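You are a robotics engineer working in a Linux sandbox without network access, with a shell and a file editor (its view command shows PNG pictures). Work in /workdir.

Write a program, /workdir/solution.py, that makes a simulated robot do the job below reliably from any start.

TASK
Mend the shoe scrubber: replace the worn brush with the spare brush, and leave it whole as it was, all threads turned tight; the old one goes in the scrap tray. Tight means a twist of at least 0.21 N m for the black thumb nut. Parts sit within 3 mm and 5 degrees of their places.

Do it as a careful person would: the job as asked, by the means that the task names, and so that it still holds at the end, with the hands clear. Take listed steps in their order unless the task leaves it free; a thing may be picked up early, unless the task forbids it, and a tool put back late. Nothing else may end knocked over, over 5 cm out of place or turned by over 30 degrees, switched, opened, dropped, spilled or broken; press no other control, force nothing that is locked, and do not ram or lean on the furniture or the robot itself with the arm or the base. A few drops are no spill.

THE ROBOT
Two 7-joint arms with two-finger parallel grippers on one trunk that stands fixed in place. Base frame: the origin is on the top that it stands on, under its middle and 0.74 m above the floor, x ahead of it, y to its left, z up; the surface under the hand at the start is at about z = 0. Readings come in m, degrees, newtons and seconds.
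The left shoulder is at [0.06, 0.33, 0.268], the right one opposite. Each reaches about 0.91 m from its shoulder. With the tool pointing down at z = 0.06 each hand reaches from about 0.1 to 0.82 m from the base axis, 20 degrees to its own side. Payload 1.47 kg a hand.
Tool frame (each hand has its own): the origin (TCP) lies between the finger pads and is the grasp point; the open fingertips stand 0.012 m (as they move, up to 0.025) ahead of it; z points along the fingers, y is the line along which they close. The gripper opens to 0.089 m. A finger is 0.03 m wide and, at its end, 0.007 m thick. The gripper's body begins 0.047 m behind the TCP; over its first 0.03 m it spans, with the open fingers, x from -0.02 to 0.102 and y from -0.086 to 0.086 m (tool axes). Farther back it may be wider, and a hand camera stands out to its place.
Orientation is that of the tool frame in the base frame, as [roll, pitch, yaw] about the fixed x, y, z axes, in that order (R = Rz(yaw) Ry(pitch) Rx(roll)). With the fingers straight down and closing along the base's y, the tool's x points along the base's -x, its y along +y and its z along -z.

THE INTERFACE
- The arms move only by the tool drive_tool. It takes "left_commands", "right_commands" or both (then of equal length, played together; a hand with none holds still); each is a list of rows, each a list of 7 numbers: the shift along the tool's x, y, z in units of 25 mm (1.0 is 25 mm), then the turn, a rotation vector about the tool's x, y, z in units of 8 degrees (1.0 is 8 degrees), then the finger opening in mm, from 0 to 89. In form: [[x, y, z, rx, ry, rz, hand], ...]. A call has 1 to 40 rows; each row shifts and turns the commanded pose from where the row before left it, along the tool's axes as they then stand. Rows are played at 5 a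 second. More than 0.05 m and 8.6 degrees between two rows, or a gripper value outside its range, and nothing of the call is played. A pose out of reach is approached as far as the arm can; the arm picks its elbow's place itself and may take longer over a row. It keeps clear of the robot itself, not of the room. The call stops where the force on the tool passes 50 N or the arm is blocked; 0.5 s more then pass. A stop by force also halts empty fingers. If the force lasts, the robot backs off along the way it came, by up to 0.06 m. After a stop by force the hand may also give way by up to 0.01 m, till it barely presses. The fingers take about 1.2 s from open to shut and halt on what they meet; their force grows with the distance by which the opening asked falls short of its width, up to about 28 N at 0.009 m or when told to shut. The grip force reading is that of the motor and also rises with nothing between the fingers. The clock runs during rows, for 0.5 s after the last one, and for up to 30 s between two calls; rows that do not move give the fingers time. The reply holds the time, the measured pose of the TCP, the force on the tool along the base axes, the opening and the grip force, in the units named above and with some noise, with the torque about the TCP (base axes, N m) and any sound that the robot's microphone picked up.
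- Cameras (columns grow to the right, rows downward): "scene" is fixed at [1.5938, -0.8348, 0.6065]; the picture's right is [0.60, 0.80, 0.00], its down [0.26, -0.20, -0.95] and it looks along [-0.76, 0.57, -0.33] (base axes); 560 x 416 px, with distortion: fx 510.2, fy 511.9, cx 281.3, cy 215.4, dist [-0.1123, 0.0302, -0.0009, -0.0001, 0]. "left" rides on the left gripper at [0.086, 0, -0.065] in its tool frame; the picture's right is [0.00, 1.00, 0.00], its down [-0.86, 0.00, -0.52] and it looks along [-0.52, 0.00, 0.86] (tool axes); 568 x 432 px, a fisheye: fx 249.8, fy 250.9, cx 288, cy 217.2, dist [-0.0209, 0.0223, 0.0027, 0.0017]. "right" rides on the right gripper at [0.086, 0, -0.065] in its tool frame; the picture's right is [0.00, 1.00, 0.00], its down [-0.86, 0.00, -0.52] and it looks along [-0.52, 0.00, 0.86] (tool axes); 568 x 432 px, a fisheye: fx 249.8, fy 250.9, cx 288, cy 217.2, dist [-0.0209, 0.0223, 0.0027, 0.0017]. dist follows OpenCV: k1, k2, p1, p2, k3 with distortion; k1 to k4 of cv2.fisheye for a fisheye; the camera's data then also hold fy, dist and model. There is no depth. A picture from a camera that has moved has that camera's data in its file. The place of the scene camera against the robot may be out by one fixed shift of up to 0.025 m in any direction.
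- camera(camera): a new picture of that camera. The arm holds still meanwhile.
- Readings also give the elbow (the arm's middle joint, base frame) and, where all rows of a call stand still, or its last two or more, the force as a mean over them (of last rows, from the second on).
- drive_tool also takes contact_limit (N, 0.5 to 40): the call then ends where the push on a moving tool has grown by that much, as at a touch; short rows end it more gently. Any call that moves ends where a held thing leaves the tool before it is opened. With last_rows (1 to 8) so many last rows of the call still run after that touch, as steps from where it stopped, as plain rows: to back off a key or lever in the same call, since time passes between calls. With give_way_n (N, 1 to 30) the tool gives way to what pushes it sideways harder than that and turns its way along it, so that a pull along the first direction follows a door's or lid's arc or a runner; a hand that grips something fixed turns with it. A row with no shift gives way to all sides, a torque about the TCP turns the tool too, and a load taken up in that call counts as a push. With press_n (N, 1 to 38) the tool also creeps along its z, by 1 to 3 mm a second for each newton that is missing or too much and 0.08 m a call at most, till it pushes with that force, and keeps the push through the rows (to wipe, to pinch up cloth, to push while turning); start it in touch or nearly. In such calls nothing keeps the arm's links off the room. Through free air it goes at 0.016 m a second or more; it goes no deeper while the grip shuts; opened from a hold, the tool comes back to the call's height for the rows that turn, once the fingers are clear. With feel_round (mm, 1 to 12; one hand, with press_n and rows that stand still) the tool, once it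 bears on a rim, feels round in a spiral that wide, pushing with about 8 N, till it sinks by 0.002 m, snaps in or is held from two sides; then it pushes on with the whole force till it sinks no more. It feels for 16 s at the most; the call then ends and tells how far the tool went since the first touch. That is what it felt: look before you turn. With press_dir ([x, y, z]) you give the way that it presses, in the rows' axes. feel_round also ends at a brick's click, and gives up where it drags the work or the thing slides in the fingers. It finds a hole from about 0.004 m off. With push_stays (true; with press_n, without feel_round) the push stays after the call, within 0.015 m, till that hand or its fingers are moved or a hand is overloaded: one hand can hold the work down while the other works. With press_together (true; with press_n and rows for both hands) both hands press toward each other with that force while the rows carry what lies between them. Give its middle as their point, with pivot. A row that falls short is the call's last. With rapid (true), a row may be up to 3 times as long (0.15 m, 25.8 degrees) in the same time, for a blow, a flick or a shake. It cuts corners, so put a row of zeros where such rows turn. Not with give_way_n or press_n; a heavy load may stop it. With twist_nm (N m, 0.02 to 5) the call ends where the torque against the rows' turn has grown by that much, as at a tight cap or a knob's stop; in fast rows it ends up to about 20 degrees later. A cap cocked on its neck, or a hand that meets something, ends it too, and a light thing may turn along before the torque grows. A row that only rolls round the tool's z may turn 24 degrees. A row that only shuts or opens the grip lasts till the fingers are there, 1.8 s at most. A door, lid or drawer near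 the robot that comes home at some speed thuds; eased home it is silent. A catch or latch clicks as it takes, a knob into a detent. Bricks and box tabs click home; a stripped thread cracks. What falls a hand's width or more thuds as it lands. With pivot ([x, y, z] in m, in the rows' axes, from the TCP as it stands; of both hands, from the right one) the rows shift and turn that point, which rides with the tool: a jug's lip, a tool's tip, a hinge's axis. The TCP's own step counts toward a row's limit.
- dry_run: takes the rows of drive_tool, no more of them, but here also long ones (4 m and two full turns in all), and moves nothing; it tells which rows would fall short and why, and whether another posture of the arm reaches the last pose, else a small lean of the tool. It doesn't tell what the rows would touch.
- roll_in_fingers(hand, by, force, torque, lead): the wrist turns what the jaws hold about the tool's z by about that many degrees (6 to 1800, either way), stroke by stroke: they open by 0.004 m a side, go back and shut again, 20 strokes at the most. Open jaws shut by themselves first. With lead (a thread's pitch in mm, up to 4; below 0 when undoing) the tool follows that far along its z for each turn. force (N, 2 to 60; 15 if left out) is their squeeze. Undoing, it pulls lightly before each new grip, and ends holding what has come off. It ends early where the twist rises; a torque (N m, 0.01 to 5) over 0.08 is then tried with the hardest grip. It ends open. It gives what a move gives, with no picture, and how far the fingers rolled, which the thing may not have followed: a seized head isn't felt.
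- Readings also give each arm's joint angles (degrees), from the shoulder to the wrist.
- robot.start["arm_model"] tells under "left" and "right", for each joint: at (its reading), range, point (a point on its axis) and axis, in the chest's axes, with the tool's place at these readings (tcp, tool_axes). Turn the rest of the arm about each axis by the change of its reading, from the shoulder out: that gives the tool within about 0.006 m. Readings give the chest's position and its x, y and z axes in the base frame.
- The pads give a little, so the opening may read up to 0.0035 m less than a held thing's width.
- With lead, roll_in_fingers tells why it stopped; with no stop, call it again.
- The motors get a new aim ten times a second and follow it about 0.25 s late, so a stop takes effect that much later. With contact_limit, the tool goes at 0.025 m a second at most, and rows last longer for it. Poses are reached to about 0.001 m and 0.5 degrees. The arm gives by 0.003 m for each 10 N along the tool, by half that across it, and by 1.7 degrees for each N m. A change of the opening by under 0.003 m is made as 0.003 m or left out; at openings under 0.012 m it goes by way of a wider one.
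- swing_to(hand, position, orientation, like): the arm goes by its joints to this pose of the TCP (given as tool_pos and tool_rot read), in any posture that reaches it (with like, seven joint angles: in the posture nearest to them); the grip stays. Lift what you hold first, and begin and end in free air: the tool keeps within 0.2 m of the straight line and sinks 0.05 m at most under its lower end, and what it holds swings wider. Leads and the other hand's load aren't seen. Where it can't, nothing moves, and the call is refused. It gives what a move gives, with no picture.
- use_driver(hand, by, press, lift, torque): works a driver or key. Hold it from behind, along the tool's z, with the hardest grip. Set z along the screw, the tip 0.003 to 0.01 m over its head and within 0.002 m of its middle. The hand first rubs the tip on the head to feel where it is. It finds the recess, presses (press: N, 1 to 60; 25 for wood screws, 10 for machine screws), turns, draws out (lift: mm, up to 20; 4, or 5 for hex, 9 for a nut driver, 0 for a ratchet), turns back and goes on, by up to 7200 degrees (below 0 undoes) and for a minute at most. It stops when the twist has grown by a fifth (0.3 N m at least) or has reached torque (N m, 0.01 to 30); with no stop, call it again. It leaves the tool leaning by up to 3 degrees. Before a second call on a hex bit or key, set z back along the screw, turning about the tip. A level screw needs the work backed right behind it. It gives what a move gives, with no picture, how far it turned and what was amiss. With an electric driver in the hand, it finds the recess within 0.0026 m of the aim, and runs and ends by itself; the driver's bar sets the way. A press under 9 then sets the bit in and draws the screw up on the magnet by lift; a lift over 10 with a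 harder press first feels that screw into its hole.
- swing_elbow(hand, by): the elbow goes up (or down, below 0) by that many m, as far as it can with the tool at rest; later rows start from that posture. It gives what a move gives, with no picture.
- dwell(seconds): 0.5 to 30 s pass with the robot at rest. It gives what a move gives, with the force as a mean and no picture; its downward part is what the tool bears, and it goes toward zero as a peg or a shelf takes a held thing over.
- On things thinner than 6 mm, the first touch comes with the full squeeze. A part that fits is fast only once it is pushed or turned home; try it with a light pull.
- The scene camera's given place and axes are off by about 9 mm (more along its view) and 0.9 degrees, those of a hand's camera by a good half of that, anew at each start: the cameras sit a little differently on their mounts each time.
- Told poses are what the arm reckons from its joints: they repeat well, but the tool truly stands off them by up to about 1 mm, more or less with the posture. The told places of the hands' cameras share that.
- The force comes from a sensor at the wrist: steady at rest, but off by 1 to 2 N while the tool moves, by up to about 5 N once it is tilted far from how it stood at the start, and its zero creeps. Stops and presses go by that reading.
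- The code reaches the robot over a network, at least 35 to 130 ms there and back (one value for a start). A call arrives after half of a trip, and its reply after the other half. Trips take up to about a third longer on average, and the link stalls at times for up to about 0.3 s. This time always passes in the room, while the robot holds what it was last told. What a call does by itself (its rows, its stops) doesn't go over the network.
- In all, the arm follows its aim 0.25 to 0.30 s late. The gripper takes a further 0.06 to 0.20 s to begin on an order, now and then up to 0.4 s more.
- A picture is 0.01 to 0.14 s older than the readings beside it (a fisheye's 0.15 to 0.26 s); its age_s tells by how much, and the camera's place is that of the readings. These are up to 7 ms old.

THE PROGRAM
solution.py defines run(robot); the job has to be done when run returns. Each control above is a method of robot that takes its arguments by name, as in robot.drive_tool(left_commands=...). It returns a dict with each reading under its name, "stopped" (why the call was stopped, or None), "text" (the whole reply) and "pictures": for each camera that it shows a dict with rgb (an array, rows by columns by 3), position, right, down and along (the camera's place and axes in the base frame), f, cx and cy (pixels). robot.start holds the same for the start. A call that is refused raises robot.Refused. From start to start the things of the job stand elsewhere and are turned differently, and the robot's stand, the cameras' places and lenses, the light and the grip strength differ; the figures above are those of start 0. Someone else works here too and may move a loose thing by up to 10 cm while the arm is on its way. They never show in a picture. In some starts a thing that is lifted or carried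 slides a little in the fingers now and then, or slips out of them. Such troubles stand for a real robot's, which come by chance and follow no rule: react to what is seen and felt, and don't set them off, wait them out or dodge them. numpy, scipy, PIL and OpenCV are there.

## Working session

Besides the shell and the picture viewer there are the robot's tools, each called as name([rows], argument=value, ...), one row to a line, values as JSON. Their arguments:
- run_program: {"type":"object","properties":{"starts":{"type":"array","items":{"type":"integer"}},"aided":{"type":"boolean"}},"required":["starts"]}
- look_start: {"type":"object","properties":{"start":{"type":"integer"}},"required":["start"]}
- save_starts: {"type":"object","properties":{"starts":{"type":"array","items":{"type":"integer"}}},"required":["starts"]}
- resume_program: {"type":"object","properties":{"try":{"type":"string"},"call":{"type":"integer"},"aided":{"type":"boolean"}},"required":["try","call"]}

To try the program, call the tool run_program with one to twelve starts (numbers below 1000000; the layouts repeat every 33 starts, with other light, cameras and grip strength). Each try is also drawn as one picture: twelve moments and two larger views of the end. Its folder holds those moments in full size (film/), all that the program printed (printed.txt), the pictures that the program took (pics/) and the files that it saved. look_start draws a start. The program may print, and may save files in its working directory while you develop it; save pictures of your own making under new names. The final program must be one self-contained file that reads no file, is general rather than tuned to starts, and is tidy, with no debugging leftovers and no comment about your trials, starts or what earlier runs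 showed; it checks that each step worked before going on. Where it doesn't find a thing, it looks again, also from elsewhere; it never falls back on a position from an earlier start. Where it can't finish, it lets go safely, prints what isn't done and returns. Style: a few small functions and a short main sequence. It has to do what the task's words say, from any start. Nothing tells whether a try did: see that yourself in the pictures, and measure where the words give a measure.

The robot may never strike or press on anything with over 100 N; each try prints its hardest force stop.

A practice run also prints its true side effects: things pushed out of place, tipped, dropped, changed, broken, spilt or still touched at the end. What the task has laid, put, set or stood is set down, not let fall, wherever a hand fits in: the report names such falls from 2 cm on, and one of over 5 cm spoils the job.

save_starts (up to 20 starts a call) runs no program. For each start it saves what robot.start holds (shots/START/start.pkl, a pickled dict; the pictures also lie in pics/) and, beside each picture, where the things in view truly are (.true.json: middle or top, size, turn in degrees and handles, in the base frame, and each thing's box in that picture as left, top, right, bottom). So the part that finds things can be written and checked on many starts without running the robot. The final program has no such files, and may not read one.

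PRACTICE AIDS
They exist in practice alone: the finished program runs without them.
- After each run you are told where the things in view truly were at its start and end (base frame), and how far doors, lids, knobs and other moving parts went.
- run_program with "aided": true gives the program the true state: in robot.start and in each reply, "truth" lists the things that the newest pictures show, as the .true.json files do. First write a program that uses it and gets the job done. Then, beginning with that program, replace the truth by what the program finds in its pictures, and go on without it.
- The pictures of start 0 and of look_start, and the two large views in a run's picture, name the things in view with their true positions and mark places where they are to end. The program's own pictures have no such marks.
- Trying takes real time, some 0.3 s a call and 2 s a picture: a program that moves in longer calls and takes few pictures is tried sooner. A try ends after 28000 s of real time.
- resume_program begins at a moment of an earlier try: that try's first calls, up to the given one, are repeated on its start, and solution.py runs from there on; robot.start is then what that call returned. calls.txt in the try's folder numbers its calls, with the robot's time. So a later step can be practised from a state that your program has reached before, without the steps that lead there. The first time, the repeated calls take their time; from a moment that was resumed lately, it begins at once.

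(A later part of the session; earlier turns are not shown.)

```bash
cd /workdir/src; wc -l *.py; cat a_head.py c_hand.py
```

```text
  325 a_head.py
  237 b_vision.py
  159 c_hand.py
  545 d_job.py
   33 p10.py
   31 p11.py
   14 p9.py
   65 z_debug.py
 1409 total
"""Mend the shoe scrubber: take it apart, swap the worn brush for the spare one, and screw it together again.

Things are found by matching their shapes to the hand cameras' pictures. Lengths are in metres, angles in degrees.
"""
from collections import namedtuple
from itertools import product

import cv2
import numpy as np
from numpy.linalg import inv, norm
from scipy import ndimage
from scipy.spatial.transform import Rotation

HOVER = 0.19        # height of the grasp point at which a hand and its load pass over the scrubber
HIGH = 0.36         # height at which they pass over the leaflet too
LEAD = 0.00125      # rise of the thumb nuts' thread in one turn
TIGHT = 0.33        # N m, comfortably over the 0.21 asked for
ROLL = 23.5         # turn of the wrist in one row of a stroke
STIFFNESS = 6000    # N for each metre that the tool is pushed aside
MOST_LEAN = 55      # how far the hand can lean over without touching the table
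TRIES = 8
STILL = np.zeros(6)


class Trouble(Exception):
    """The job cannot be finished."""


class Mishap(Trouble):
    """A step went wrong in a way that another try may put right."""


# ---------------------------------------------------------------- poses

def frame(x=0.0, y=0.0, z=0.0, yaw=0.0, pitch=0.0, roll=0.0):
    pose = np.eye(4)
    pose[:3, :3] = Rotation.from_euler('xyz', [roll, pitch, yaw], degrees=True).as_matrix()
    pose[:3, 3] = x, y, z
    return pose


def downward(x, y, z, facing, lean=0.0):
    """A tool pose with the fingers down and the camera looking towards `facing`."""
    return frame(x, y, z, facing, 180 + lean)


def nudge(vector):
    pose = frame(*vector[:3])
    pose[:3, :3] = Rotation.from_rotvec(vector[3:]).as_matrix()
    return pose


def change(pose, goal):
    """The shift and the rotation vector that lead from a pose to a goal, in the pose's own axes."""
    step = inv(pose) @ goal
    return np.r_[step[:3, 3], Rotation.from_matrix(step[:3, :3]).as_rotvec()]


def raised(pose, by):
    return frame(z=by) @ pose


def at_height(pose, z):
    return raised(pose, z - pose[2, 3])


def drawn_back(tool, by):
    """A tool pose shifted upwards along the jaws' faces, so that the fingers clear what is between them."""
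    up = tool[2, :3] * [1, 0, 1]
    return tool @ frame(*(by * up / norm(up)))


def release(tool):
    """A tool pose raised by as much as the lower finger sinks when the jaws open."""
    return raised(tool, 0.007 * abs(tool[2, 1]))


def moved(pose, points):
    return points @ pose[:3, :3].T + pose[:3, 3]


def heading(pose):
    return np.degrees(np.arctan2(-pose[0, 1], pose[1, 1]))


def tilt(pose):
    return np.degrees(np.arccos(np.clip(pose[2, 2], -1, 1)))


def apart(a, b):
    return norm(a[:2, 3] - b[:2, 3])


def wrap(angle):
    return (angle + 180) % 360 - 180


# ---------------------------------------------------------------- shapes

Solid = namedtuple('Solid', 'colour low high corner hole')


def box(colour, x, y, z, corner=0.002, hole=False):
    """An upright box with rounded corners. Its colour is None if its outline is of no use, 'any' if it has none."""
    x, y = (np.sort(side) if np.ndim(side) else (-side, side) for side in (x, y))
    return Solid(colour, np.array([x[0], y[0], z[0]]), np.array([x[1], y[1], z[1]]), corner, hole)


def disc(colour, x, y, radius, z, hole=False):
    return box(colour, (x - radius, x + radius), (y - radius, y + radius), z, radius, hole)


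def placed(solids, pose):
    """The upright boxes round solids that are brought to a pose."""
    corners = [moved(pose, lattice(solid.low, solid.high, (2, 2, 2))) for solid in solids]
    return [solid._replace(low=points.min(0), high=points.max(0), corner=solid.corner if tilt(pose) < 1 else 0)
            for solid, points in zip(solids, corners)]


def lattice(low, high, counts):
    axes = [np.linspace(a, b, n) for a, b, n in zip(low, high, counts)]
    return np.stack(np.meshgrid(*axes, indexing='ij'), -1).reshape(-1, len(axes))


def core(solid):
    """Points well inside a solid."""
    inset = np.minimum((solid.high - solid.low) / 4, 0.01) + solid.corner * np.array([0.1, 0.1, 0])
    return lattice(solid.low + inset, solid.high - inset, (7, 3, 3))


def distance(points, solids):
    """How far each point is from the nearest of the solids."""
    low, high = np.array([[solid.low, solid.high] for solid in solids]).swapaxes(0, 1)
    corner = np.array([solid.corner for solid in solids])
    beyond = np.maximum(low - points[..., None, :], points[..., None, :] - high)
    sideways = norm((beyond[..., :2] + corner[:, None]).clip(0), axis=-1) - corner
    return np.hypot(sideways.clip(0), beyond[..., 2].clip(0)).min(-1)


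def hidden(points, eye, solids):
    """Which points have one of the solids between them and the eye."""
    ray = eye - points + 1e-9
    covered = np.zeros(len(points), bool)
    for solid in solids:
        if not solid.hole:
            a, b = (solid.low - points) / ray, (solid.high - points) / ray
            covered |= np.minimum(a, b).max(1).clip(0) < np.maximum(a, b).min(1).clip(None, 1)
    return covered


def outline(solid, step):
    """Points round a solid as seen from above, and the directions that lead out of it there."""
    middle, half = (solid.low + solid.high)[:2] / 2, (solid.high - solid.low)[:2] / 2 - solid.corner
    points, normals = [], []
    if solid.corner > 0.003:
        count = 4 * max(3, round(2.4 * solid.corner / step))
        for angle in (np.arange(count) + 0.5) * 2 * np.pi / count:
            normals.append(np.array([np.cos(angle), np.sin(angle)]))
            points.append(np.sign(normals[-1]) * half)
    for normal in np.array([[1.0, 0], [-1, 0], [0, 1], [0, -1]]):
        along = np.abs(normal[::-1]) * half
        count = int(2 * norm(along) / step)
        for share in (np.arange(count) + 0.5) / max(count, 1):
            normals.append(normal)
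            points.append(normal * half + (2 * share - 1) * along)
    normals = np.reshape(normals, (-1, 2))
    return middle + np.reshape(points, (-1, 2)) + normals * solid.corner, normals


def sole_brush(bristles):
    return [box('wood', 0.088, 0.0182, (0, 0.0115), 0.005),
            box(bristles, 0.063, 0.016, (0.014, 0.029 if bristles == 'yellow' else 0.026)),
            *(disc('any', x, 0, 0.0038, (0, 0.0115), hole=True) for x in (-0.077, 0.077))]


def fingers(width):
    """The gripper as its own camera sees it."""
    tip = np.interp(width, [0.02, 0.045, 0.06, 0.075, 0.089], [0.025, 0.0233, 0.021, 0.017, 0.0123])
    jaw = width / 2
    spans = [((jaw - 0.002, jaw + 0.012), (-0.045, 0.002)), ((jaw, jaw + 0.028), (-0.06, -0.018)),
             ((0.02, jaw + 0.04), (-0.1, -0.045))]
    return [box(None, (-0.04, 0.037), 0.012, (-0.1, -0.045)),
            *(box(None, (-0.04, 0.043), (0.012 * side, 0.06 * side), (-0.1, -0.045)) for side in (1, -1)),
            *(box(None, 0.018, side * np.array(y), tip + np.array(z)) for y, z in spans for side in (1, -1))]


def hand_balls(width=0.06):
    """The room that the hand needs, as balls (x, y, z, radius). The last eight are the fingertips."""
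    body = [[0, 0, -0.11, 0.055], [0, 0, -0.2, 0.06], [0.085, 0, -0.075, 0.028], [0.05, 0, -0.1, 0.035]]
    finger = [(0, 0.015, -0.025, 0.018), (0, 0.03, -0.055, 0.018),
              *((x, 0.004, z, 0.005) for x in (-0.011, 0.011) for z in (0, 0.018))]
    return np.array(body + [[x, side * (width / 2 + y), z, radius] for x, y, z, radius in finger for side in (1, -1)])


BASE = [box('green', 0.13, 0.108, (0, 0.0044), 0.012),
        *(box(None, (0.094 * side, 0.122 * side), 0.095, (0.007, 0.021)) for side in (1, -1)),
        *(disc(None, 0.108 * side, 0, 0.004, (0.021, 0.096)) for side in (1, -1)),
        *placed(sole_brush('yellow'), frame(0, 0.074, 0.007)), *placed(sole_brush('yellow'), frame(0, -0.074, 0.007))]
SIDE_BRUSH = [box('wood', 0.092, (-0.0321, -0.0182), (0.003, 0.0575)), box('any', 0.095, (-0.041, 0.0138), (0, 0.0028)),
              box('moss', 0.085, (-0.052, -0.0321), (0.025, 0.055)), disc(None, 0, 0, 0.008, (0.003, 0.062)),
              *(disc('any', x, 0, 0.0043, (0, 0.0028), hole=True) for x in (-0.0702, 0.0702))]
NUT = [disc('black', 0, 0, 0.0159, (0.0066, 0.0192)), disc('brass', 0, 0, 0.008, (0, 0.0066))]
TRAY = [box('red', 0.118, 0.058, (0, 0.034), 0.01)]
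LEAFLET = [box(None, 0.21, (-0.097 + 0.466 * z, 0.097), (z, z + 0.045)) for z in np.arange(0, 0.26, 0.045)]
STAND = [box(None, (-0.1, 0.055), 0.045, (0, 0.12)), box(None, (-0.1, 0.01), 0.025, (0.12, 1)),
         *(disc(None, 0.06, y, 0.06, (0, 0.33)) for y in (-0.33, 0.33))]
NUT_WIDTH = 0.031
STUD_TOP = 0.096
NUT_SEAT = 0.083
THREAD_TOP = 0.091      # height of a nut's foot where it begins to take the thread


def colour_marks(solids):
    """Points that show each solid's colour from above (weight over 0) and points beside it that do not."""
    marks = []
    colours = {solid.colour for solid in solids} - {None, 'any'}
    for colour in sorted(colours):
        own = [solid for solid in solids if solid.colour == colour]
        on, beside = [], []
        for solid in own:
            counts = np.clip((solid.high - solid.low)[:2] / 0.01, 2, 12).astype(int)
            edge, normals = outline(solid, 0.025)
            inset = 0.004 + solid.corner / 4
            for group, flat in ((on, lattice(solid.low[:2] + inset, solid.high[:2] - inset, counts)),
                                (beside, edge + 0.009 * normals)):
                points = np.c_[flat, np.full(len(flat), solid.high[2] + 1e-4)]
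                group.extend(points[~hidden(points, np.array([0, 0, 9.0]), solids)])
        for group, sign in ((on, 1), (beside, -1)):
            marks += [(point, colour, sign / len(group) / len(colours)) for point in group]
    return marks


def leaflet_marks():
    """The pictures printed on the leaflet's leaning face, and the white paper round each of them."""
    pictures = [*((u, 0.192, 0.042, 0.036) for u in (-0.137, -0.04, 0.058, 0.155)),
                (-0.148, 0.053, 0.045, 0.04), (-0.035, 0.07, 0.055, 0.055), (0.128, 0.07, 0.068, 0.072)]
    marks = []
    for u, v, wide, tall in pictures:
        face = frame(0, -0.097, 0, roll=65) @ frame(u, v)
        corner = np.array([wide, tall, 0])
        for reach, sign in ((0.25, -1), (1, 1)):
            points = moved(face, lattice(-reach * corner, reach * corner, (2, 2, 1)))
            marks += [(point, 'pale', sign / 4 / len(pictures)) for point in points]
    return marks


class Thing:
    def __init__(self, name, solids, turns=(0, 180)):
        self.name, self.own_solids, self.turns = name, solids, turns    # it looks the same after each of the turns
        self.pose = None
        self.level = True       # known to stand upright and flat
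        self.parts = []

    @property
    def solids(self):
        return self.own_solids + [s for part in self.parts for s in placed(part.own_solids, part.seat)]


# A way to grip a part. A makeshift one only serves to set it down, tipped so that it rights itself, and take it anew.
Grasp = namedtuple('Grasp', 'pose width makeshift tipped', defaults=(False, np.eye(4)))


class Part(Thing):
    """A loose part: its seat on the scrubber, how far over that it meets its pins or stud, how it may lie and be gripped."""

    def __init__(self, name, solids, turns, seat, entry, rolls, grasps):
        super().__init__(name, solids, turns)
        self.seat, self.entry, self.grasps = seat, entry, grasps
        self.threaded = solids is NUT
        self.skin = np.array([[*point, z] for solid in solids if not solid.hole
                              for point in outline(solid, 0.012)[0] for z in (solid.low[2], solid.high[2])])
        self.stances = [self.resting(frame(roll=roll)) for roll in rolls]

    def variations(self, pose):
        """Turns of a pose that the part's colours do not tell apart."""
        middle = frame(*moved(pose, self.skin).mean(0))
        if self.threaded:
            return [middle @ frame(yaw=yaw) @ inv(middle) @ pose for yaw in range(0, 360, 45 if 1 < tilt(pose) < 179 else 360)]
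        axis = pose[:3, 0]
        return [middle @ nudge(np.r_[0, 0, 0, pitch * np.cross([0, 0, 1], axis)]) @ inv(middle) @ pose for pitch in (0, -0.2, 0.2)]

    def resting(self, turned):
        """The pose at which the part, so turned, touches the table."""
        return raised(turned, -moved(turned, self.skin)[:, 2].min())


def makeshift_brush_grasps(roll, y, z, width, offsets):
    """For a brush that lies rolled over by an angle; the fingertips reach to (y, z) of its cross-section."""
    tipped = frame(roll=roll - np.clip(roll, -MOST_LEAN, MOST_LEAN))
    return [Grasp(frame(along, y, z, roll=-roll) @ downward(0, 0, 0.023, turn), width, True, tipped)
            for along in offsets for turn in (0, 180)]


def makeshift_nut_grasps(turn):
    return [Grasp(downward(0, 0, 0.013, turn, lean) @ frame(x=shift, z=-0.02), NUT_WIDTH, True,
                  frame(pitch=min(MOST_LEAN - lean, 0)) @ frame(yaw=-turn))
            for lean in range(30, 181, 30) for shift in ((-0.008,) if lean > 120 else (0, -0.01, 0.01))]


def make_nut(yaw):
    turns = range(0, 360, 30)
    grasps = [grasp for turn in turns for grasp in (Grasp(downward(0, 0, 0.028, turn), NUT_WIDTH), *makeshift_nut_grasps(turn))]
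    return Part('thumb nut', NUT, turns, frame(yaw=yaw) @ frame(0.108, 0, NUT_SEAT), 0.005, (0, 47, 90, 180), grasps)


def make_side_brush(yaw):
    """It is gripped across its foot and bristles; if it lies on its bristles, by the sleeve, which lets it be stood up."""
    by_sleeve = frame(0, 0.0128, 0.0495, roll=-40)
    ways = [(0, -0.022, 0.031, 0.061, [0]), (0, -0.035, 0.031, 0.034, [-0.035, 0.035]),
            (-95, -0.012, 0.029, 0.059, [0, -0.035, 0.035]), (173, -0.0136, 0.02, 0.055, [0, -0.035, 0.035])]
    grasps = [*(Grasp(downward(0, -0.022, 0.054, turn), 0.061) for turn in (0, 180)),
              *(Grasp(by_sleeve @ downward(0, 0, 0, turn), 0.017, True, frame(roll=-6)) for turn in (90, -90)),
              *(grasp for way in ways for grasp in makeshift_brush_grasps(*way))]
    return Part('side brush', SIDE_BRUSH, (0,), frame(yaw=yaw) @ frame(0.108, 0, 0.021, -90), STUD_TOP - 0.021,
                (0, 64, 90, -95, 173), grasps)


def make_sole_brush(name, bristles):
    """It is gripped near its middle. The worn one may also be taken by one end with the hand leaning, which reaches farther."""
    holds = [(0.015, 0), (0.06, 35)] if bristles == 'brown' else [(0.015, 0)]
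    ways = [(0, 0, 0.004, 0.036), (90, 0, 0.015, 0.03), (-90, 0, 0.015, 0.03), (180, 0, 0.012, 0.036), (-180, 0, 0.012, 0.036)]
    grasps = [*(Grasp(frame(yaw=turn) @ downward(x, 0, 0.027, 0, lean), 0.036) for x, lean in holds for turn in (0, 180)),
              *(grasp for way in ways for grasp in makeshift_brush_grasps(*way, [0, -0.05, 0.05]))]
    return Part(name, sole_brush(bristles), (0, 180), frame(0, 0, 0.007), 0.011, (0, 90, 180), grasps)


# ---------------------------------------------------------------- moving

EASY_POSTURE = [-75, -28, 0, 122, 0, 87, 0]


class Hand:
    """One arm with its gripper, its camera and what it holds."""

    def __init__(self, robot, name, side):
        self.robot, self.name, self.side = robot, name, side
        self.readings = robot.start
        self.shoulder = np.array([0.06, 0.33 * side, 0.268])
        self.home = downward(0.145, 0.65 * side, HIGH, 180 + 75 * side)
        self.mount, self.calibrated = np.eye(4), False
        self.white = table_white(robot.start['pictures'][name])
        self.opening = self.width
        self.setbacks = []      # poses at which it has tried in vain to take or to leave something
        self.load = self.grasp = None   # the part in the fingers, and how they took it
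        self.gripped = self.held = None     # its pose in the tool's frame when it was taken, and as last seen

    def reading(self, name):
        return self.readings[f'{self.name}_{name}']

    @property
    def pose(self):
        return frame(*self.reading('tool_pos'), *self.reading('tool_rot')[::-1])

    @property
    def width(self):
        return self.reading('gripper_width')

    def bearing(self, pose):
        x, y = pose[:2, 3] - self.shoulder[:2]
        return np.degrees(np.arctan2(y, x))

    def wind(self, pose):
        """How far the wrist is turned from the middle of its range at this pose."""
        return wrap(heading(pose) - self.bearing(pose) - 180)

    def wound(self, point, wind, lean=0.0):
        return downward(*point, self.bearing(frame(*point)) + 180 + wind, lean)

    def strain(self, pose):
        """How awkward a pose is for the arm, with the way down to it; infinite if out of reach."""
        line = np.array([pose[:3, 3], pose[:3, 3] - 0.25 * pose[:3, 2]])     # the grasp point and the hand's root
        tip, root = line - self.shoulder
        crank = np.cross(np.cross(pose[:3, 2], tip * [1, 1, 0]), pose[:3, 2])
        wrist = root - 0.076 * crank / norm(crank)
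        stretch = max(norm(wrist), norm(wrist + [0, 0, max(HOVER - pose[2, 3], 0)]))
        from_other_arm = norm(line[:, :2] - self.shoulder[:2] * [1, -1], axis=1).min()
        cramped = min(norm(tip[:2]), norm(root[:2])) < 0.16 or norm(wrist) < 0.125 or from_other_arm < 0.25
        if stretch > 0.628 or cramped or line[:, 0].min() < 0.08 or abs(self.wind(pose)) > 160:
            return np.inf
        setbacks = sum(norm(change(pose, other) / np.repeat([0.03, 0.7], 3)) < 1 for other in self.setbacks)
        return (((norm(tip[:2]) - 0.42) / 0.2) ** 2 + (max(0.42 - from_other_arm, 0) / 0.08) ** 2
                + (self.wind(pose) / 120) ** 2 + 20 * (1 + pose[2, 2]) + 15 * setbacks)

    def vantage(self, place, height):
        """The point over a place, or as near to that as may be, where the wrist can turn freely."""
        points = np.linspace([*place[:2, 3], height], [0.45, 0.25 * self.side, height], 30)
        return next(point for point in points if self.strain(self.wound(point, 0)) < 1.5)

    def look(self):
        return View(self, self.robot.camera(camera=self.name)['pictures'][self.name])

    def drive(self, steps, **limits):
        """Play steps given in the tool's axes. Tells whether they were cut short; notices a load that is lost."""
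        rows = [[*map(float, np.r_[step[:3] / 0.025, np.degrees(step[3:]) / 8]), 1000 * self.opening] for step in steps]
        for first in range(0, len(rows), 40):
            self.readings = self.robot.drive_tool(**{f'{self.name}_commands': rows[first:first + 40]}, **limits)
            if self.readings['stopped']:
                break
        if self.load and (self.width < self.opening + 0.004 or 'left the tool' in str(self.readings['stopped'])):
            part, self.load = self.load, None
            part.pose, part.level = frame(*(self.pose @ self.held)[:2, 3]), False
            raise Mishap(f'the {part.name} slipped out of the fingers')
        return bool(self.readings['stopped'])

    def follow(self, poses, speed, turn=8, **limits):
        """Go straight from pose to pose, turning by at most `turn` degrees in a row."""
        steps = []
        for whole in map(change, [self.pose, *poses], poses):
            count = int(max(norm(whole[:3]) / (speed / 5), np.degrees(norm(whole[3:])) / turn)) + 1
            steps += [change(nudge(whole * k / count), nudge(whole * (k + 1) / count)) for k in range(count)]
        return self.drive(steps + [STILL], rapid=turn > 8, **limits)

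    def move(self, goal, speed=0.1):
        self.follow([goal], speed)

    def creep(self, goal, force=6, speed=0.025):
        """Go slowly to a pose near by. Tells whether something was touched on the way."""
        return self.follow([goal], speed, contact_limit=force)

    def path(self, goal):
        """Poses on the way to a far goal that keep off the shoulder and turn the wrist within its range."""
        start = self.pose
        joint = self.side * self.reading('joint angles')[6]
        spin = self.wind(goal) - joint - wrap(self.wind(start) - joint) + wrap(self.bearing(goal) - self.bearing(start))
        lean = change(frame(yaw=spin) @ start, goal) * [0, 0, 0, 1, 1, 1]
        ends = np.array([start[:3, 3], goal[:3, 3]]) - self.shoulder
        nearest = min(0.26, *norm(ends[:, :2], axis=1))
        step, turn = (0.035, 7.5) if self.load else (0.06, 20)
        count = int(max(norm(ends[1] - ends[0]) / step, (abs(spin) + np.degrees(norm(lean))) / turn)) + 1
        poses = []
        for share in np.arange(1, count + 1) / count:
            point = ends[0] + share * (ends[1] - ends[0])
            point[:2] *= max(1, nearest / norm(point[:2]))
            poses.append(frame(yaw=spin * share) @ start @ nudge(lean * share))
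            poses[-1][:3, 3] = point + self.shoulder
        return poses

    def cruise(self, goal):
        self.follow(self.path(goal), *((0.22, 8) if self.load else (0.4, 24)))

    def rise(self, height=HOVER):
        if self.pose[2, 3] < height - 0.005:
            self.move(at_height(self.pose, height), 0.12)

    def swing(self, pose):
        """Go to a pose by the joints, which brings the elbow back to its usual place. Tells whether a way was found."""
        try:
            self.readings = self.robot.swing_to(hand=self.name, position=pose[:3, 3].tolist(), like=EASY_POSTURE,
                                                orientation=[180, 0, float(wrap(heading(pose) + 180))])
        except self.robot.Refused:
            return False
        return True

    def go_home(self):
        self.rise(HIGH)
        if not self.swing(self.home):
            self.cruise(self.home)
            self.swing(self.home)

    def grip(self, opening):
        self.opening = opening
        self.drive([STILL])

    def let_go(self):
        """Open the fingers round a load that rests on something, and draw the hand up."""
        part, self.load = self.load, None
        part.pose = self.pose @ self.held
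        self.grip(self.width + 0.012)
        self.move(drawn_back(self.pose, 0.05), 0.06)
        self.rise()

    def yield_step(self):
        """The step that lets the tool give way to the push of a fixed thing between its jaws."""
        return np.array([0, self.pose[:3, 1] @ self.reading('wrist_force') / STIFFNESS, 0, 0, 0, 0])

    def spin(self, angle, rise, first=STILL, row=ROLL, **limits):
        """Turn anticlockwise on the spot while rising a little. Tells whether a limit ended the turn."""
        count = int(abs(angle) / row) + 1
        step = -np.array([0, 0, rise, 0, 0, np.radians(angle)]) / count
        return self.drive([first] + [step] * count + [STILL], rapid=row > 8, **limits)

    def twist(self, angle, **options):
        """Turn a gripped nut, following its thread."""
        return self.spin(angle, LEAD * angle / 360, self.yield_step(), **options)
```

```bash
cd /workdir/src; cat d_job.py
```

```text
# ---------------------------------------------------------------- the bench

TABLE = frame(0.5, 0.1)
LOOKOUTS = [(0.36, 0.36), (0.36, -0.22), (0.3, 0.1), (0.55, -0.2), (0.35, 0.6), (0.3, -0.4)]    # left and right by turns


class Bench:
    """What is where on the table, and how the hands get about over it."""

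    def __init__(self, robot):
        self.hands = [Hand(robot, 'left', 1), Hand(robot, 'right', -1)]
        self.lookouts = [(self.hands[k % 2], frame(*place)) for k, place in enumerate(LOOKOUTS)]
        self.nuts = [make_nut(yaw) for yaw in (0, 180)]
        self.side_brushes = [make_side_brush(yaw) for yaw in (0, 180)]
        self.worn, self.spare = make_sole_brush('worn brush', 'brown'), make_sole_brush('spare brush', 'yellow')
        self.spare.level = False
        self.scrubber = Thing('scrubber', BASE)
        self.scrubber.parts = [*self.nuts, *self.side_brushes, self.worn]
        self.tray, self.leaflet = Thing('scrap tray', TRAY), Thing('leaflet', LEAFLET, (0,))
        self.stand = Thing('robot', STAND)
        self.stand.pose = np.eye(4)
        self.grid = floor_grid(TABLE[:2, 3], 0.6, 0.01)
        self.bare = None    # the cells of the grid where the table top is seen

    def things(self, but=()):
        """All that stands on the table by itself."""
        skipped = [*but, *self.scrubber.parts, *(hand.load for hand in self.hands)]
        return [thing for thing in (self.stand, self.leaflet, self.scrubber, self.tray, self.worn, self.spare,
                                    *self.nuts, *self.side_brushes) if thing.pose is not None and thing not in skipped]

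    def holder(self, part):
        return self.scrubber if part in self.scrubber.parts else part

    def pose_of(self, part):
        return self.scrubber.pose @ part.seat if part in self.scrubber.parts else part.pose

    def host(self, part):
        return self.tray if part is self.worn else self.scrubber

    def places(self, part):
        """The poses at which a part may end."""
        if part is self.worn:
            return [self.tray.pose @ frame(x, y, 0.004, turn)
                    for x in (0, -0.018, 0.018) for y in (0, -0.016, 0.016) for turn in part.turns]
        return [self.scrubber.pose @ part.seat @ frame(yaw=turn) for turn in part.turns]

    def hand_with(self, part):
        return next((hand for hand in self.hands if hand.load is part), None)

    def gaps(self, poses, balls, but=()):
        """For each ball that rides on the tool, its least gap to the things round it at any of the poses."""
        middles = np.array([moved(pose, balls[:, :3]) for pose in poses])
        return np.min([distance(moved(inv(thing.pose), middles), thing.solids) for thing in self.things(but)],
                      axis=(0, 1)) - balls[:, 3]

    def effort(self, hand, pose, width=0.06, but=()):
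        """How awkward and how cramped a pose is; infinite if the hand cannot come down to it."""
        strain, balls = hand.strain(pose), hand_balls(width)
        if strain == np.inf or (moved(pose, balls[:, :3])[:, 2] < balls[:, 3] - 0.001).any():
            return np.inf
        gaps = self.gaps([pose, at_height(pose, max(HOVER, pose[2, 3]))], balls, but)
        if gaps[:-8].min() < 0:
            return np.inf
        return strain + (max(0.03 - gaps.min(), 0) / 0.012) ** 2 + 4000 * (0.001 - gaps).clip(0).sum()

    def travel(self, hand, goal):
        """Fly to a pose in free air, no higher than needed, with the other hand out of the way."""
        for other in self.hands:
            if other is not hand and apart(other.pose, other.home) > 0.02:
                other.go_home()
        if not hand.load and abs(hand.reading('joint angles')[4]) > 65:
            hand.go_home()
        self.fly(hand, goal)

    def fly(self, hand, goal):
        hand.rise()
        balls = hand_balls()
        if hand.load:
            balls = np.r_[balls, np.pad(moved(hand.held, hand.load.skin[::3]), ((0, 0), (0, 1)))]
        for height in (0, 0.27, HIGH):
            if self.gaps([at_height(pose, max(pose[2, 3], height)) for pose in hand.path(goal)], balls).min() > 0.025:
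                break
        hand.rise(height)
        hand.cruise(at_height(goal, max(goal[2, 3], height)))
        if height > goal[2, 3]:
            hand.move(goal)
        if norm(change(hand.pose, goal) / [1, 1, 1, 5, 5, 5]) > 0.02:
            raise Mishap(f'the {hand.name} hand did not get where it was sent')

    def look_round(self, hand, place, height, lean=0.0):
        """Three views from over a place, each facing another way."""
        views = []
        for wind in np.array([1, 0, -1]) * np.copysign(110, hand.wind(hand.pose)):
            poses = [hand.wound(hand.vantage(place, z), wind, lean) for z in np.arange(height, HIGH + 0.05, 0.04)]
            self.travel(hand, next((pose for pose in poses if self.gaps([pose], hand_balls()).min() > 0.02), poses[-1]))
            views.append(hand.look())
        return views

    def vacant(self, thing, pose):
        """Whether a thing could be at a pose: on the table, and neither inside another thing nor its very twin."""
        if not isinstance(thing, Part):
            return True
        inside = self.gaps([pose], np.pad(core(thing.solids[0]), ((0, 0), (0, 1))), but=[thing, self.tray]) == 0
        twins = [self.pose_of(nut) for nut in self.nuts if thing.threaded and nut is not thing]
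        return pose[0, 3] > 0.03 and inside.mean() < 0.2 and all(norm((twin - pose)[:3, 3]) > 0.028 for twin in twins)

    def candidates(self, views, thing, near, radius, stance=np.eye(4)):
        """Likely poses of a thing in a stance, with their scores."""
        found = search(views, colour_marks(placed(thing.solids, stance)), thing.turns, near, radius)
        return [(score, pose @ stance) for score, pose in found if self.vacant(thing, pose @ stance)]

    def guesses(self, views, part, near, radius, height):
        """Poses from which to begin fitting a part that may lie in any way on something of that height."""
        return [pose for stance in part.stances
                for _, guess in self.candidates(views, part, near, radius, raised(stance, height))[:2]
                for pose in part.variations(guess)]

    def footing(self, part, pose):
        """How far a part at this pose would hang in the air or sink into the table."""
        lowest = moved(pose, part.skin)[:, 2].min()
        gaps = self.gaps([pose], np.pad(part.skin, ((0, 0), (0, 1))), but=[part, self.stand, self.leaflet])
        return min(abs(lowest), gaps.min() - min(lowest, 0))

    def survey(self):
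        """Find the scrubber, the spare, the tray, the leaflet and the bare table, from more places if need be."""
        views = []
        for hand in self.hands:
            hand.go_home()
        for first in range(0, len(self.lookouts), 2):
            for hand, place in self.lookouts[first:first + 2]:
                views += self.look_round(hand, place, HIGH + 0.03, lean=-15)
                found = search(views[-3:], leaflet_marks(), self.leaflet.turns, TABLE, 0.6, 0.008)
                if self.leaflet.pose is None and found and found[0][0] > 0.68:
                    self.leaflet.pose = found[0][1]
            for thing, least in ((self.scrubber, 0.25), (self.tray, 0.4), (self.spare, 0.4)):
                found = self.candidates(views, thing, TABLE, 0.6)
                thing.pose = found[0][1] if found and found[0][0] > least else None
            missing = [thing.name for thing in (self.scrubber, self.tray, self.spare) if thing.pose is None]
            if not missing and self.leaflet.pose is not None:
                break
        if missing:
            raise Trouble(f'the {" and the ".join(missing)} cannot be found')
        self.bare = (colour_map(views, 'pale', self.grid)[0] > 0.6) & (self.grid[..., 0] > 0.08)

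    def calibrate(self, hand):
        """Learn how the camera sits on the hand from three views of the scrubber."""
        if apart(frame(*hand.vantage(self.scrubber.pose, HOVER)), self.scrubber.pose) < 0.11:
            views = self.look_round(hand, self.scrubber.pose, HOVER)
            found = self.candidates(views, self.scrubber, self.scrubber.pose, 0.13)
            if found:
                self.scrubber.pose = found[0][1]
            pose, share = fit(views, self.scrubber.solids, self.scrubber.pose, FLAT, calibrate=True)
            if share < 0.5:
                hand.mount = np.eye(4)
                raise Mishap('the views of the scrubber do not agree')
            self.scrubber.pose, hand.calibrated = pose, True

    def sight(self, views, thing, place, radius):
        """Find a thing afresh in the views, within some way of a place. Tells whether it is there."""
        near = frame(*place[:2, 3], 0, heading(thing.pose))
        if thing.level:
            fits = (fit(views, thing.solids, at_height(guess, thing.pose[2, 3]), FLAT)
                    for _, guess in self.candidates(views, thing, near, radius)[:3])
            found = next((pose for pose, share in fits if share > 0.4 and self.vacant(thing, pose)), None)
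        else:
            found = self.sight_fallen(views, thing, near, radius)
        thing.pose = thing.pose if found is None else found
        return found is not None

    def sight_fallen(self, views, part, near, radius):
        """The pose of a part that may lie in any way, judged by its edges, its colours and its footing; or None."""
        best, found = 1.2, None
        for height in np.arange(0.003, 0.1, 0.015):
            for guess in self.guesses(views, part, near, radius, height):
                pose, share = fit(views, part.solids, guess, ASKEW)
                if share > 0.4 and self.vacant(part, pose):
                    rating = share + resemblance(views, part.solids, pose) - 20 * self.footing(part, pose)
                    best, found = (rating, pose) if rating > best else (best, found)
            if best > 1.55:
                break
        return found

    def locate(self, hand, thing):
        """Measure where a thing is from over it; if it is gone, look for it from higher up and from elsewhere."""
        if thing.level and self.sight([hand.look()], thing, thing.pose, 0.12):
            return
        thing.level = not isinstance(thing, Part)
        last = thing.pose
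        if self.sight(self.look_round(hand, last, HOVER), thing, last, 0.2):
            if apart(last, thing.pose) > 0.1:
                raise Mishap(f'the {thing.name} is not where it was')
            if tilt(thing.pose) < 4 and abs(thing.pose[2, 3]) < 0.003:
                thing.pose, thing.level = frame(*thing.pose[:2, 3], 0, heading(thing.pose)), True
            return
        for looker, place in [(hand, thing.pose), *self.lookouts]:
            if self.sight(self.look_round(looker, place, HIGH), thing, place, 0.3):
                raise Mishap(f'the {thing.name} is not where it was')
        raise Trouble(f'the {thing.name} cannot be found')

    def confirm(self, view, thing):
        """Refine a thing's pose from close by."""
        pose, share = fit([view], thing.solids, thing.pose, FLAT, FINE)
        if share > 0.3:
            thing.pose = pose
        elif thing.level or resemblance([view], thing.solids[:1], thing.pose) < 0.5:
            raise Mishap(f'the {thing.name} has been moved')

    def nearest_hand(self, part):
        return min((hand for hand in self.hands if hand.calibrated),
                   key=lambda hand: apart(frame(*hand.vantage(part.pose, HOVER)), part.pose) + apart(hand.pose, part.pose) / 20)

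    def parking_places(self, hand):
        """Poses on clear table for the hand's load, with room for the fingers, the nearest and roomiest first."""
        part, clear = hand.load, self.bare.copy()
        for thing in self.things():
            clear &= distance(moved(inv(thing.pose), self.grid + [0, 0, 0.012]), thing.solids) > 0.009
        room = ndimage.distance_transform_edt(np.pad(clear, 1))[1:-1, 1:-1] * 0.01
        stance = part.resting(hand.grasp.tipped)
        jaws = moved(inv(hand.held), np.array([[0, side * (hand.width / 2 + 0.02), 0] for side in (1, -1)]))
        footprint = np.r_[moved(stance, np.r_[jaws, part.skin]), part.skin]
        reach = norm(self.grid[..., :2] - hand.shoulder[:2], axis=-1)
        way = norm(self.grid[..., :2] - hand.pose[:2, 3], axis=-1)
        places = []
        for yaw in range(0, 360, 15):
            shifts = np.round(moved(frame(yaw=yaw), footprint)[:, :2] / 0.01).astype(int)
            least = np.min([np.roll(room, -shift, (0, 1)) for shift in np.unique(shifts, axis=0)], axis=0)
            cost = way / 0.1 + (0.05 - least).clip(0) / (0.003 if hand.grasp.makeshift else 0.01) + ((reach - 0.42) / 0.2) ** 2
            cost[(least < 0.02) | (reach < 0.24) | (reach > 0.64)] = np.inf
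            for i, j in np.argwhere((cost == ndimage.minimum_filter(cost, 5)) & (cost < np.inf)):
                pose = frame(*self.grid[i, j], yaw) @ stance
                places.append((cost[i, j] + self.effort(hand, release(pose @ inv(hand.held)), hand.width + 0.012), pose))
        return [pose for cost, pose in sorted(places, key=lambda place: place[0]) if cost < np.inf]

    def best_place(self, hand, part, grasp):
        """The effort of putting a part into the handiest of its places with this grasp, and that place's number."""
        if grasp.makeshift:
            return np.inf, None
        return min((self.effort(hand, place @ grasp.pose, but=[part, self.host(part)]) + 0.02 * number, number)
                   for number, place in enumerate(self.places(part)))

    def best_grasp(self, part, pose):
        """The hand and grasp that take a part at a pose most easily, and whether they also reach its place."""
        seated, options = part in self.scrubber.parts, []
        for hand, grasp in product(self.hands, part.grasps):
            allowed = not seated if grasp.makeshift else hand.calibrated and tilt(pose) < 20
            if allowed and tilt(pose @ grasp.pose) > (179 if seated else 128):
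                taking = self.effort(hand, pose @ grasp.pose, grasp.width + 0.019, but=[self.holder(part)])
                if taking < np.inf:
                    leaving = self.best_place(hand, part, grasp)[0]
                    detour = 40 + 0.1 * (180 - tilt(grasp.pose)) + 0.3 * tilt(grasp.tipped) + 100 * abs(grasp.pose[0, 3])
                    options.append((taking + min(leaving, detour), hand, grasp, leaving < np.inf))
        return min(options, key=lambda option: option[0])[1:] if options else (None, None, False)


# ---------------------------------------------------------------- the steps of the job

def check_load(hand, view):
    """Measure how the load sits in the fingers."""
    pose, share = fit([view], hand.load.solids, view.tool @ hand.gripped, SLIDE, in_hand=True)
    if share > 0.3:
        hand.held = inv(view.tool) @ pose


def approach(bench, part):
    """Choose a hand and a grasp, and bring the open fingers to just over the part. Returns those two."""
    holder = bench.holder(part)
    if not holder.level:
        bench.locate(bench.nearest_hand(part), part)
    hand, grasp, _ = bench.best_grasp(part, bench.pose_of(part))
    if hand is None:
        raise Trouble(f'no hand can get at the {part.name}')
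    hand.opening = grasp.width + 0.019
    hand.setbacks.append(bench.pose_of(part) @ grasp.pose)
    planned = drawn_back(bench.pose_of(part) @ grasp.pose, 0.045)
    bench.travel(hand, at_height(planned, HOVER))
    if holder.level:
        bench.locate(hand, holder)
    goal = drawn_back(bench.pose_of(part) @ grasp.pose, 0.045)
    if apart(goal, planned) > 0.04 or norm(change(planned, goal)[3:]) > 0.3:
        raise Mishap(f'the {part.name} has been moved')
    bench.travel(hand, at_height(goal, HOVER))
    if hand.creep(goal):
        raise Mishap(f'something is in the way over the {part.name}')
    bench.confirm(hand.look(), holder)
    return hand, grasp


def take(bench, part):
    """Grip a part, free it and lift it. Returns the hand that has it."""
    hand, grasp = approach(bench, part)
    seated = part in bench.scrubber.parts
    goal = bench.pose_of(part) @ grasp.pose
    hand.move(drawn_back(goal, 0.045))
    if hand.creep(goal, 5):
        hand.move(drawn_back(hand.pose, 0.002))
    short = hand.pose[2, 3] - goal[2, 3]
    if short < 0.008:
        hand.grip(grasp.width - 0.016)
    if short >= 0.008 or abs(hand.width - grasp.width) > (0.007 if grasp.makeshift else 0.004):
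        hand.grip(grasp.width + 0.019)
        hand.move(drawn_back(hand.pose, 0.045))
        raise Mishap(f'the fingers did not get round the {part.name}')
    held = inv(drawn_back(goal, short)) @ bench.pose_of(part)
    if seated and part.threaded:
        unscrew(bench, hand, part)
    if seated:
        bench.scrubber.parts.remove(part)
    hand.load, hand.grasp, hand.gripped, hand.held = part, grasp, held, held
    start = hand.pose
    if hand.creep(raised(start, max(part.entry * seated, 0.02)), 15):
        hand.creep(start)
        hand.let_go()
        part.level = False
        raise Mishap(f'the {part.name} does not come away')
    hand.setbacks.pop()
    hand.rise()
    return hand


def set_down(bench, hand, pose):
    """Lower the load till it rests at a pose, and let go of it."""
    part, makeshift = hand.load, hand.grasp.makeshift
    hand.setbacks.append(pose @ inv(hand.held))
    bench.travel(hand, at_height(pose @ inv(hand.held), HOVER))
    check_load(hand, hand.look())
    goal = pose @ inv(hand.held)
    hand.move(at_height(goal, HOVER))
    doubt = 0.02 if makeshift else 0.007
    touched = hand.creep(raised(goal, doubt), 5) or hand.creep(raised(goal, -doubt), 4, speed=0.008)
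    if not touched or hand.pose[2, 3] > goal[2, 3] + doubt:
        bench.bare &= norm(bench.grid - pose[:3, 3], axis=-1) > 0.05
        raise Mishap(f'the {part.name} found no footing')
    hand.setbacks.pop()
    if makeshift:
        hand.move(release(hand.pose))
    hand.let_go()
    part.pose, part.level = pose, not makeshift


def park(bench, hand):
    """Put the load on clear table, where it can be taken again and brought to its place."""
    part = hand.load
    for pose in bench.parking_places(hand)[:80]:
        upright = frame(*pose[:2, 3], 0, np.degrees(np.arctan2(pose[1, 0], pose[0, 0])))
        if bench.best_grasp(part, upright)[2]:
            set_down(bench, hand, pose)
            return bench.locate(hand, part)
    raise Trouble(f'there is no room to put the {part.name} down')


def bring(bench, part):
    """Carry a part to over its place, changing the grip on the way if need be. Returns the hand and the place's number."""
    for _ in range(TRIES):
        hand = bench.hand_with(part) or take(bench, part)
        effort, choice = bench.best_place(hand, part, hand.grasp)
        if effort == np.inf:
            park(bench, hand)
            continue
        planned = at_height(bench.places(part)[choice] @ inv(hand.held), HOVER)
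        aside = 0.12 if bench.host(part) is bench.tray else 0       # the load would hide the tray
        bench.travel(hand, min((planned @ frame(y=y) for y in (aside, -aside)), key=lambda pose: bench.effort(hand, pose)))
        bench.locate(hand, bench.host(part))
        goal = bench.places(part)[choice] @ inv(hand.held)
        if apart(goal, planned) < 0.02 and abs(wrap(heading(goal) - heading(planned))) < 10:
            return hand, choice
    raise Trouble(f'the {part.name} cannot be brought to its place')


def stroke_range(bench, hand):
    """The wrist's turns between which the hand can swing round a nut without meeting anything."""
    ends = []
    for way in (-1, 1):
        wind = np.clip(hand.wind(hand.pose), -141, 141)
        while abs(wind) < 141 or wind * way < 0:
            further = np.clip(wind + 12 * way, -141, 141)
            if bench.gaps([hand.wound(hand.pose[:3, 3], further)], hand_balls(), [bench.scrubber]).min() < 0.012:
                break
            wind = further
        ends.append(wind)
    return ends


def swing_back(hand, nut, wind):
    """Open the fingers round a nut on its stud and turn the wrist to where the next stroke begins."""
    centring = hand.yield_step()
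    hand.grip(NUT_WIDTH + 0.011)
    hand.spin(wind - hand.wind(hand.pose), nut.seat[2, 3] + 0.028 - hand.pose[2, 3], centring)


def unscrew(bench, hand, nut):
    """Undo a gripped nut, stroke by stroke, till a light pull lifts it off its stud."""
    first, last = stroke_range(bench, hand)
    for _ in range(int(12 * 360 / (last - first + 20))):
        angle = max(last - hand.wind(hand.pose), 0)
        hand.twist(angle)
        nut.seat[2, 3] = min(nut.seat[2, 3] + LEAD * angle / 360, THREAD_TOP)
        if nut.seat[2, 3] == THREAD_TOP and not hand.creep(raised(hand.pose, 0.008), 4, speed=0.005):
            return
        swing_back(hand, nut, first)
        hand.grip(NUT_WIDTH - 0.012)
    raise Trouble('a thumb nut does not come off')


def tighten(hand, room, slack):
    """Turn a gripped nut on in small steps, by `room` degrees at most. Tells whether it bears the full twist."""
    twists = []
    for _ in range(int(room / 4)):
        hand.twist(-4, row=8)
        twists.append(hand.reading('torque')[2] - slack)
        if len(twists) >= 3 and np.mean(twists[-3:]) >= TIGHT:
            return True
        if len(twists) >= 12 and np.mean(twists[-8:]) < 0.05:
            break
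    return False


def screw_on(bench, hand, nut):
    """Run a nut down its stud, slowly towards the end, and tighten it."""
    last, first = stroke_range(bench, hand)
    for _ in range(int(12 * 360 / (first - last + 20))):
        start = hand.wind(hand.pose)
        met = hand.twist(min(last - start, 0), row=ROLL if nut.seat[2, 3] > NUT_SEAT + 1.2 * LEAD else 8, twist_nm=0.1)
        nut.seat[2, 3] = max(nut.seat[2, 3] + LEAD * (hand.wind(hand.pose) - start) / 360, NUT_SEAT)
        swing_back(hand, nut, first)
        slack = hand.reading('torque')[2]
        hand.grip(NUT_WIDTH - 0.012)
        if met and tighten(hand, first - last, slack):
            nut.seat[2, 3] = NUT_SEAT
            hand.grip(NUT_WIDTH + 0.014)
            return hand.rise()
    raise Trouble('a thumb nut does not get tight')


def line_up(bench, hand, choice, height):
    """Hold the load true over its seat, judged by one picture of both. Returns the tool's pose when it is home."""
    for _ in range(3):
        goal = bench.places(hand.load)[choice] @ inv(hand.held)
        if hand.creep(raised(goal, height)):
            raise Mishap(f'something is in the way of the {hand.load.name}')
        view = hand.look()
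        check_load(hand, view)
        bench.confirm(view, bench.scrubber)
        goal = bench.places(hand.load)[choice] @ inv(hand.held)
        if apart(goal, hand.pose) < 0.0007 and norm(change(hand.pose, goal)[3:]) < 0.012:
            break
    return goal


def slide_home(hand, goal):
    """Lower the load on to its pins or stud, feeling for the hole if it lands beside it. Tells whether it is home."""
    for tries_left in (2, 1, 0):
        if not hand.creep(raised(goal, 0.004), 7, speed=0.015):
            hand.creep(raised(goal, -0.004), 7, speed=0.006)
        short = hand.pose[2, 3] - goal[2, 3]
        if short < 0.0027 or not tries_left:
            return short < 0.0027
        if short > 0.6 * hand.load.entry:
            hand.drive([STILL] * 2, press_n=8, feel_round=4)
        else:
            hand.drive([STILL] * 8, press_n=12)
        goal = at_height(hand.pose, goal[2, 3])


def take_off(bench, part):
    """Take a part off the scrubber and stand it on the table."""
    for _ in range(TRIES):
        park(bench, bench.hand_with(part) or take(bench, part))
        if part.level:
            return
    raise Trouble(f'the {part.name} does not stay upright')


def scrap(bench, part):
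    hand, choice = bring(bench, part)
    set_down(bench, hand, bench.places(part)[choice])
    bench.locate(hand, bench.tray)
    bench.locate(hand, part)
    if not in_tray(bench, part):
        raise Mishap(f'the {part.name} is not in the scrap tray')


def in_tray(bench, part):
    ends = moved(inv(bench.tray.pose) @ part.pose, np.array([[-0.08, 0, 0], [0.08, 0, 0]]))
    return distance(ends, TRAY).max() < 0.004


def put_on(bench, part):
    hand, choice = bring(bench, part)
    check_load(hand, hand.look())
    height = 0.035 if part is bench.spare else STUD_TOP + 0.008 - part.seat[2, 3]
    if not slide_home(hand, line_up(bench, hand, choice, height)):
        hand.creep(raised(hand.pose, height), 15)
        park(bench, hand)
        raise Mishap(f'the {part.name} did not go home')
    bench.scrubber.parts.append(part)
    if part.threaded:
        hand.load = None
        screw_on(bench, hand, part)
    else:
        hand.let_go()


def persist(step, bench, subject):
    """Do a step of the job, beginning it anew from what is then to be seen whenever it goes wrong."""
    for tries_left in reversed(range(TRIES)):
        try:
            return step(bench, subject)
        except Mishap as mishap:
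            if not tries_left:
                raise
            print(f'Trying again: {mishap}.')


def withdraw(bench):
    """Put down whatever is still held, and take the hands away."""
    for hand in bench.hands:
        try:
            if hand.load:
                hand.rise()
                set_down(bench, hand, (bench.parking_places(hand) or [at_height(hand.pose @ hand.held, 0)])[0])
        except (Trouble, hand.robot.Refused):
            if hand.load:
                hand.let_go()
        hand.grip(0.08)
        hand.go_home()


def run(robot):
    bench = Bench(robot)
    steps = [*((take_off, part, f'taking off a {part.name}') for part in bench.nuts + bench.side_brushes),
             (scrap, bench.worn, 'putting the worn brush in the scrap tray'),
             (put_on, bench.spare, 'fitting the spare brush'),
             *((put_on, part, f'putting back a {part.name}') for part in bench.side_brushes + bench.nuts)]
    try:
        bench.survey()
        for hand in reversed(bench.hands):
            persist(Bench.calibrate, bench, hand)
        while steps:
            persist(steps[0][0], bench, steps[0][1])
            steps.pop(0)
        print('The scrubber is mended.')
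    except (Trouble, robot.Refused) as trouble:
        print(f'Stopped: {trouble}. Not done: {", ".join(step[2] for step in steps)}.')
    withdraw(bench)
```

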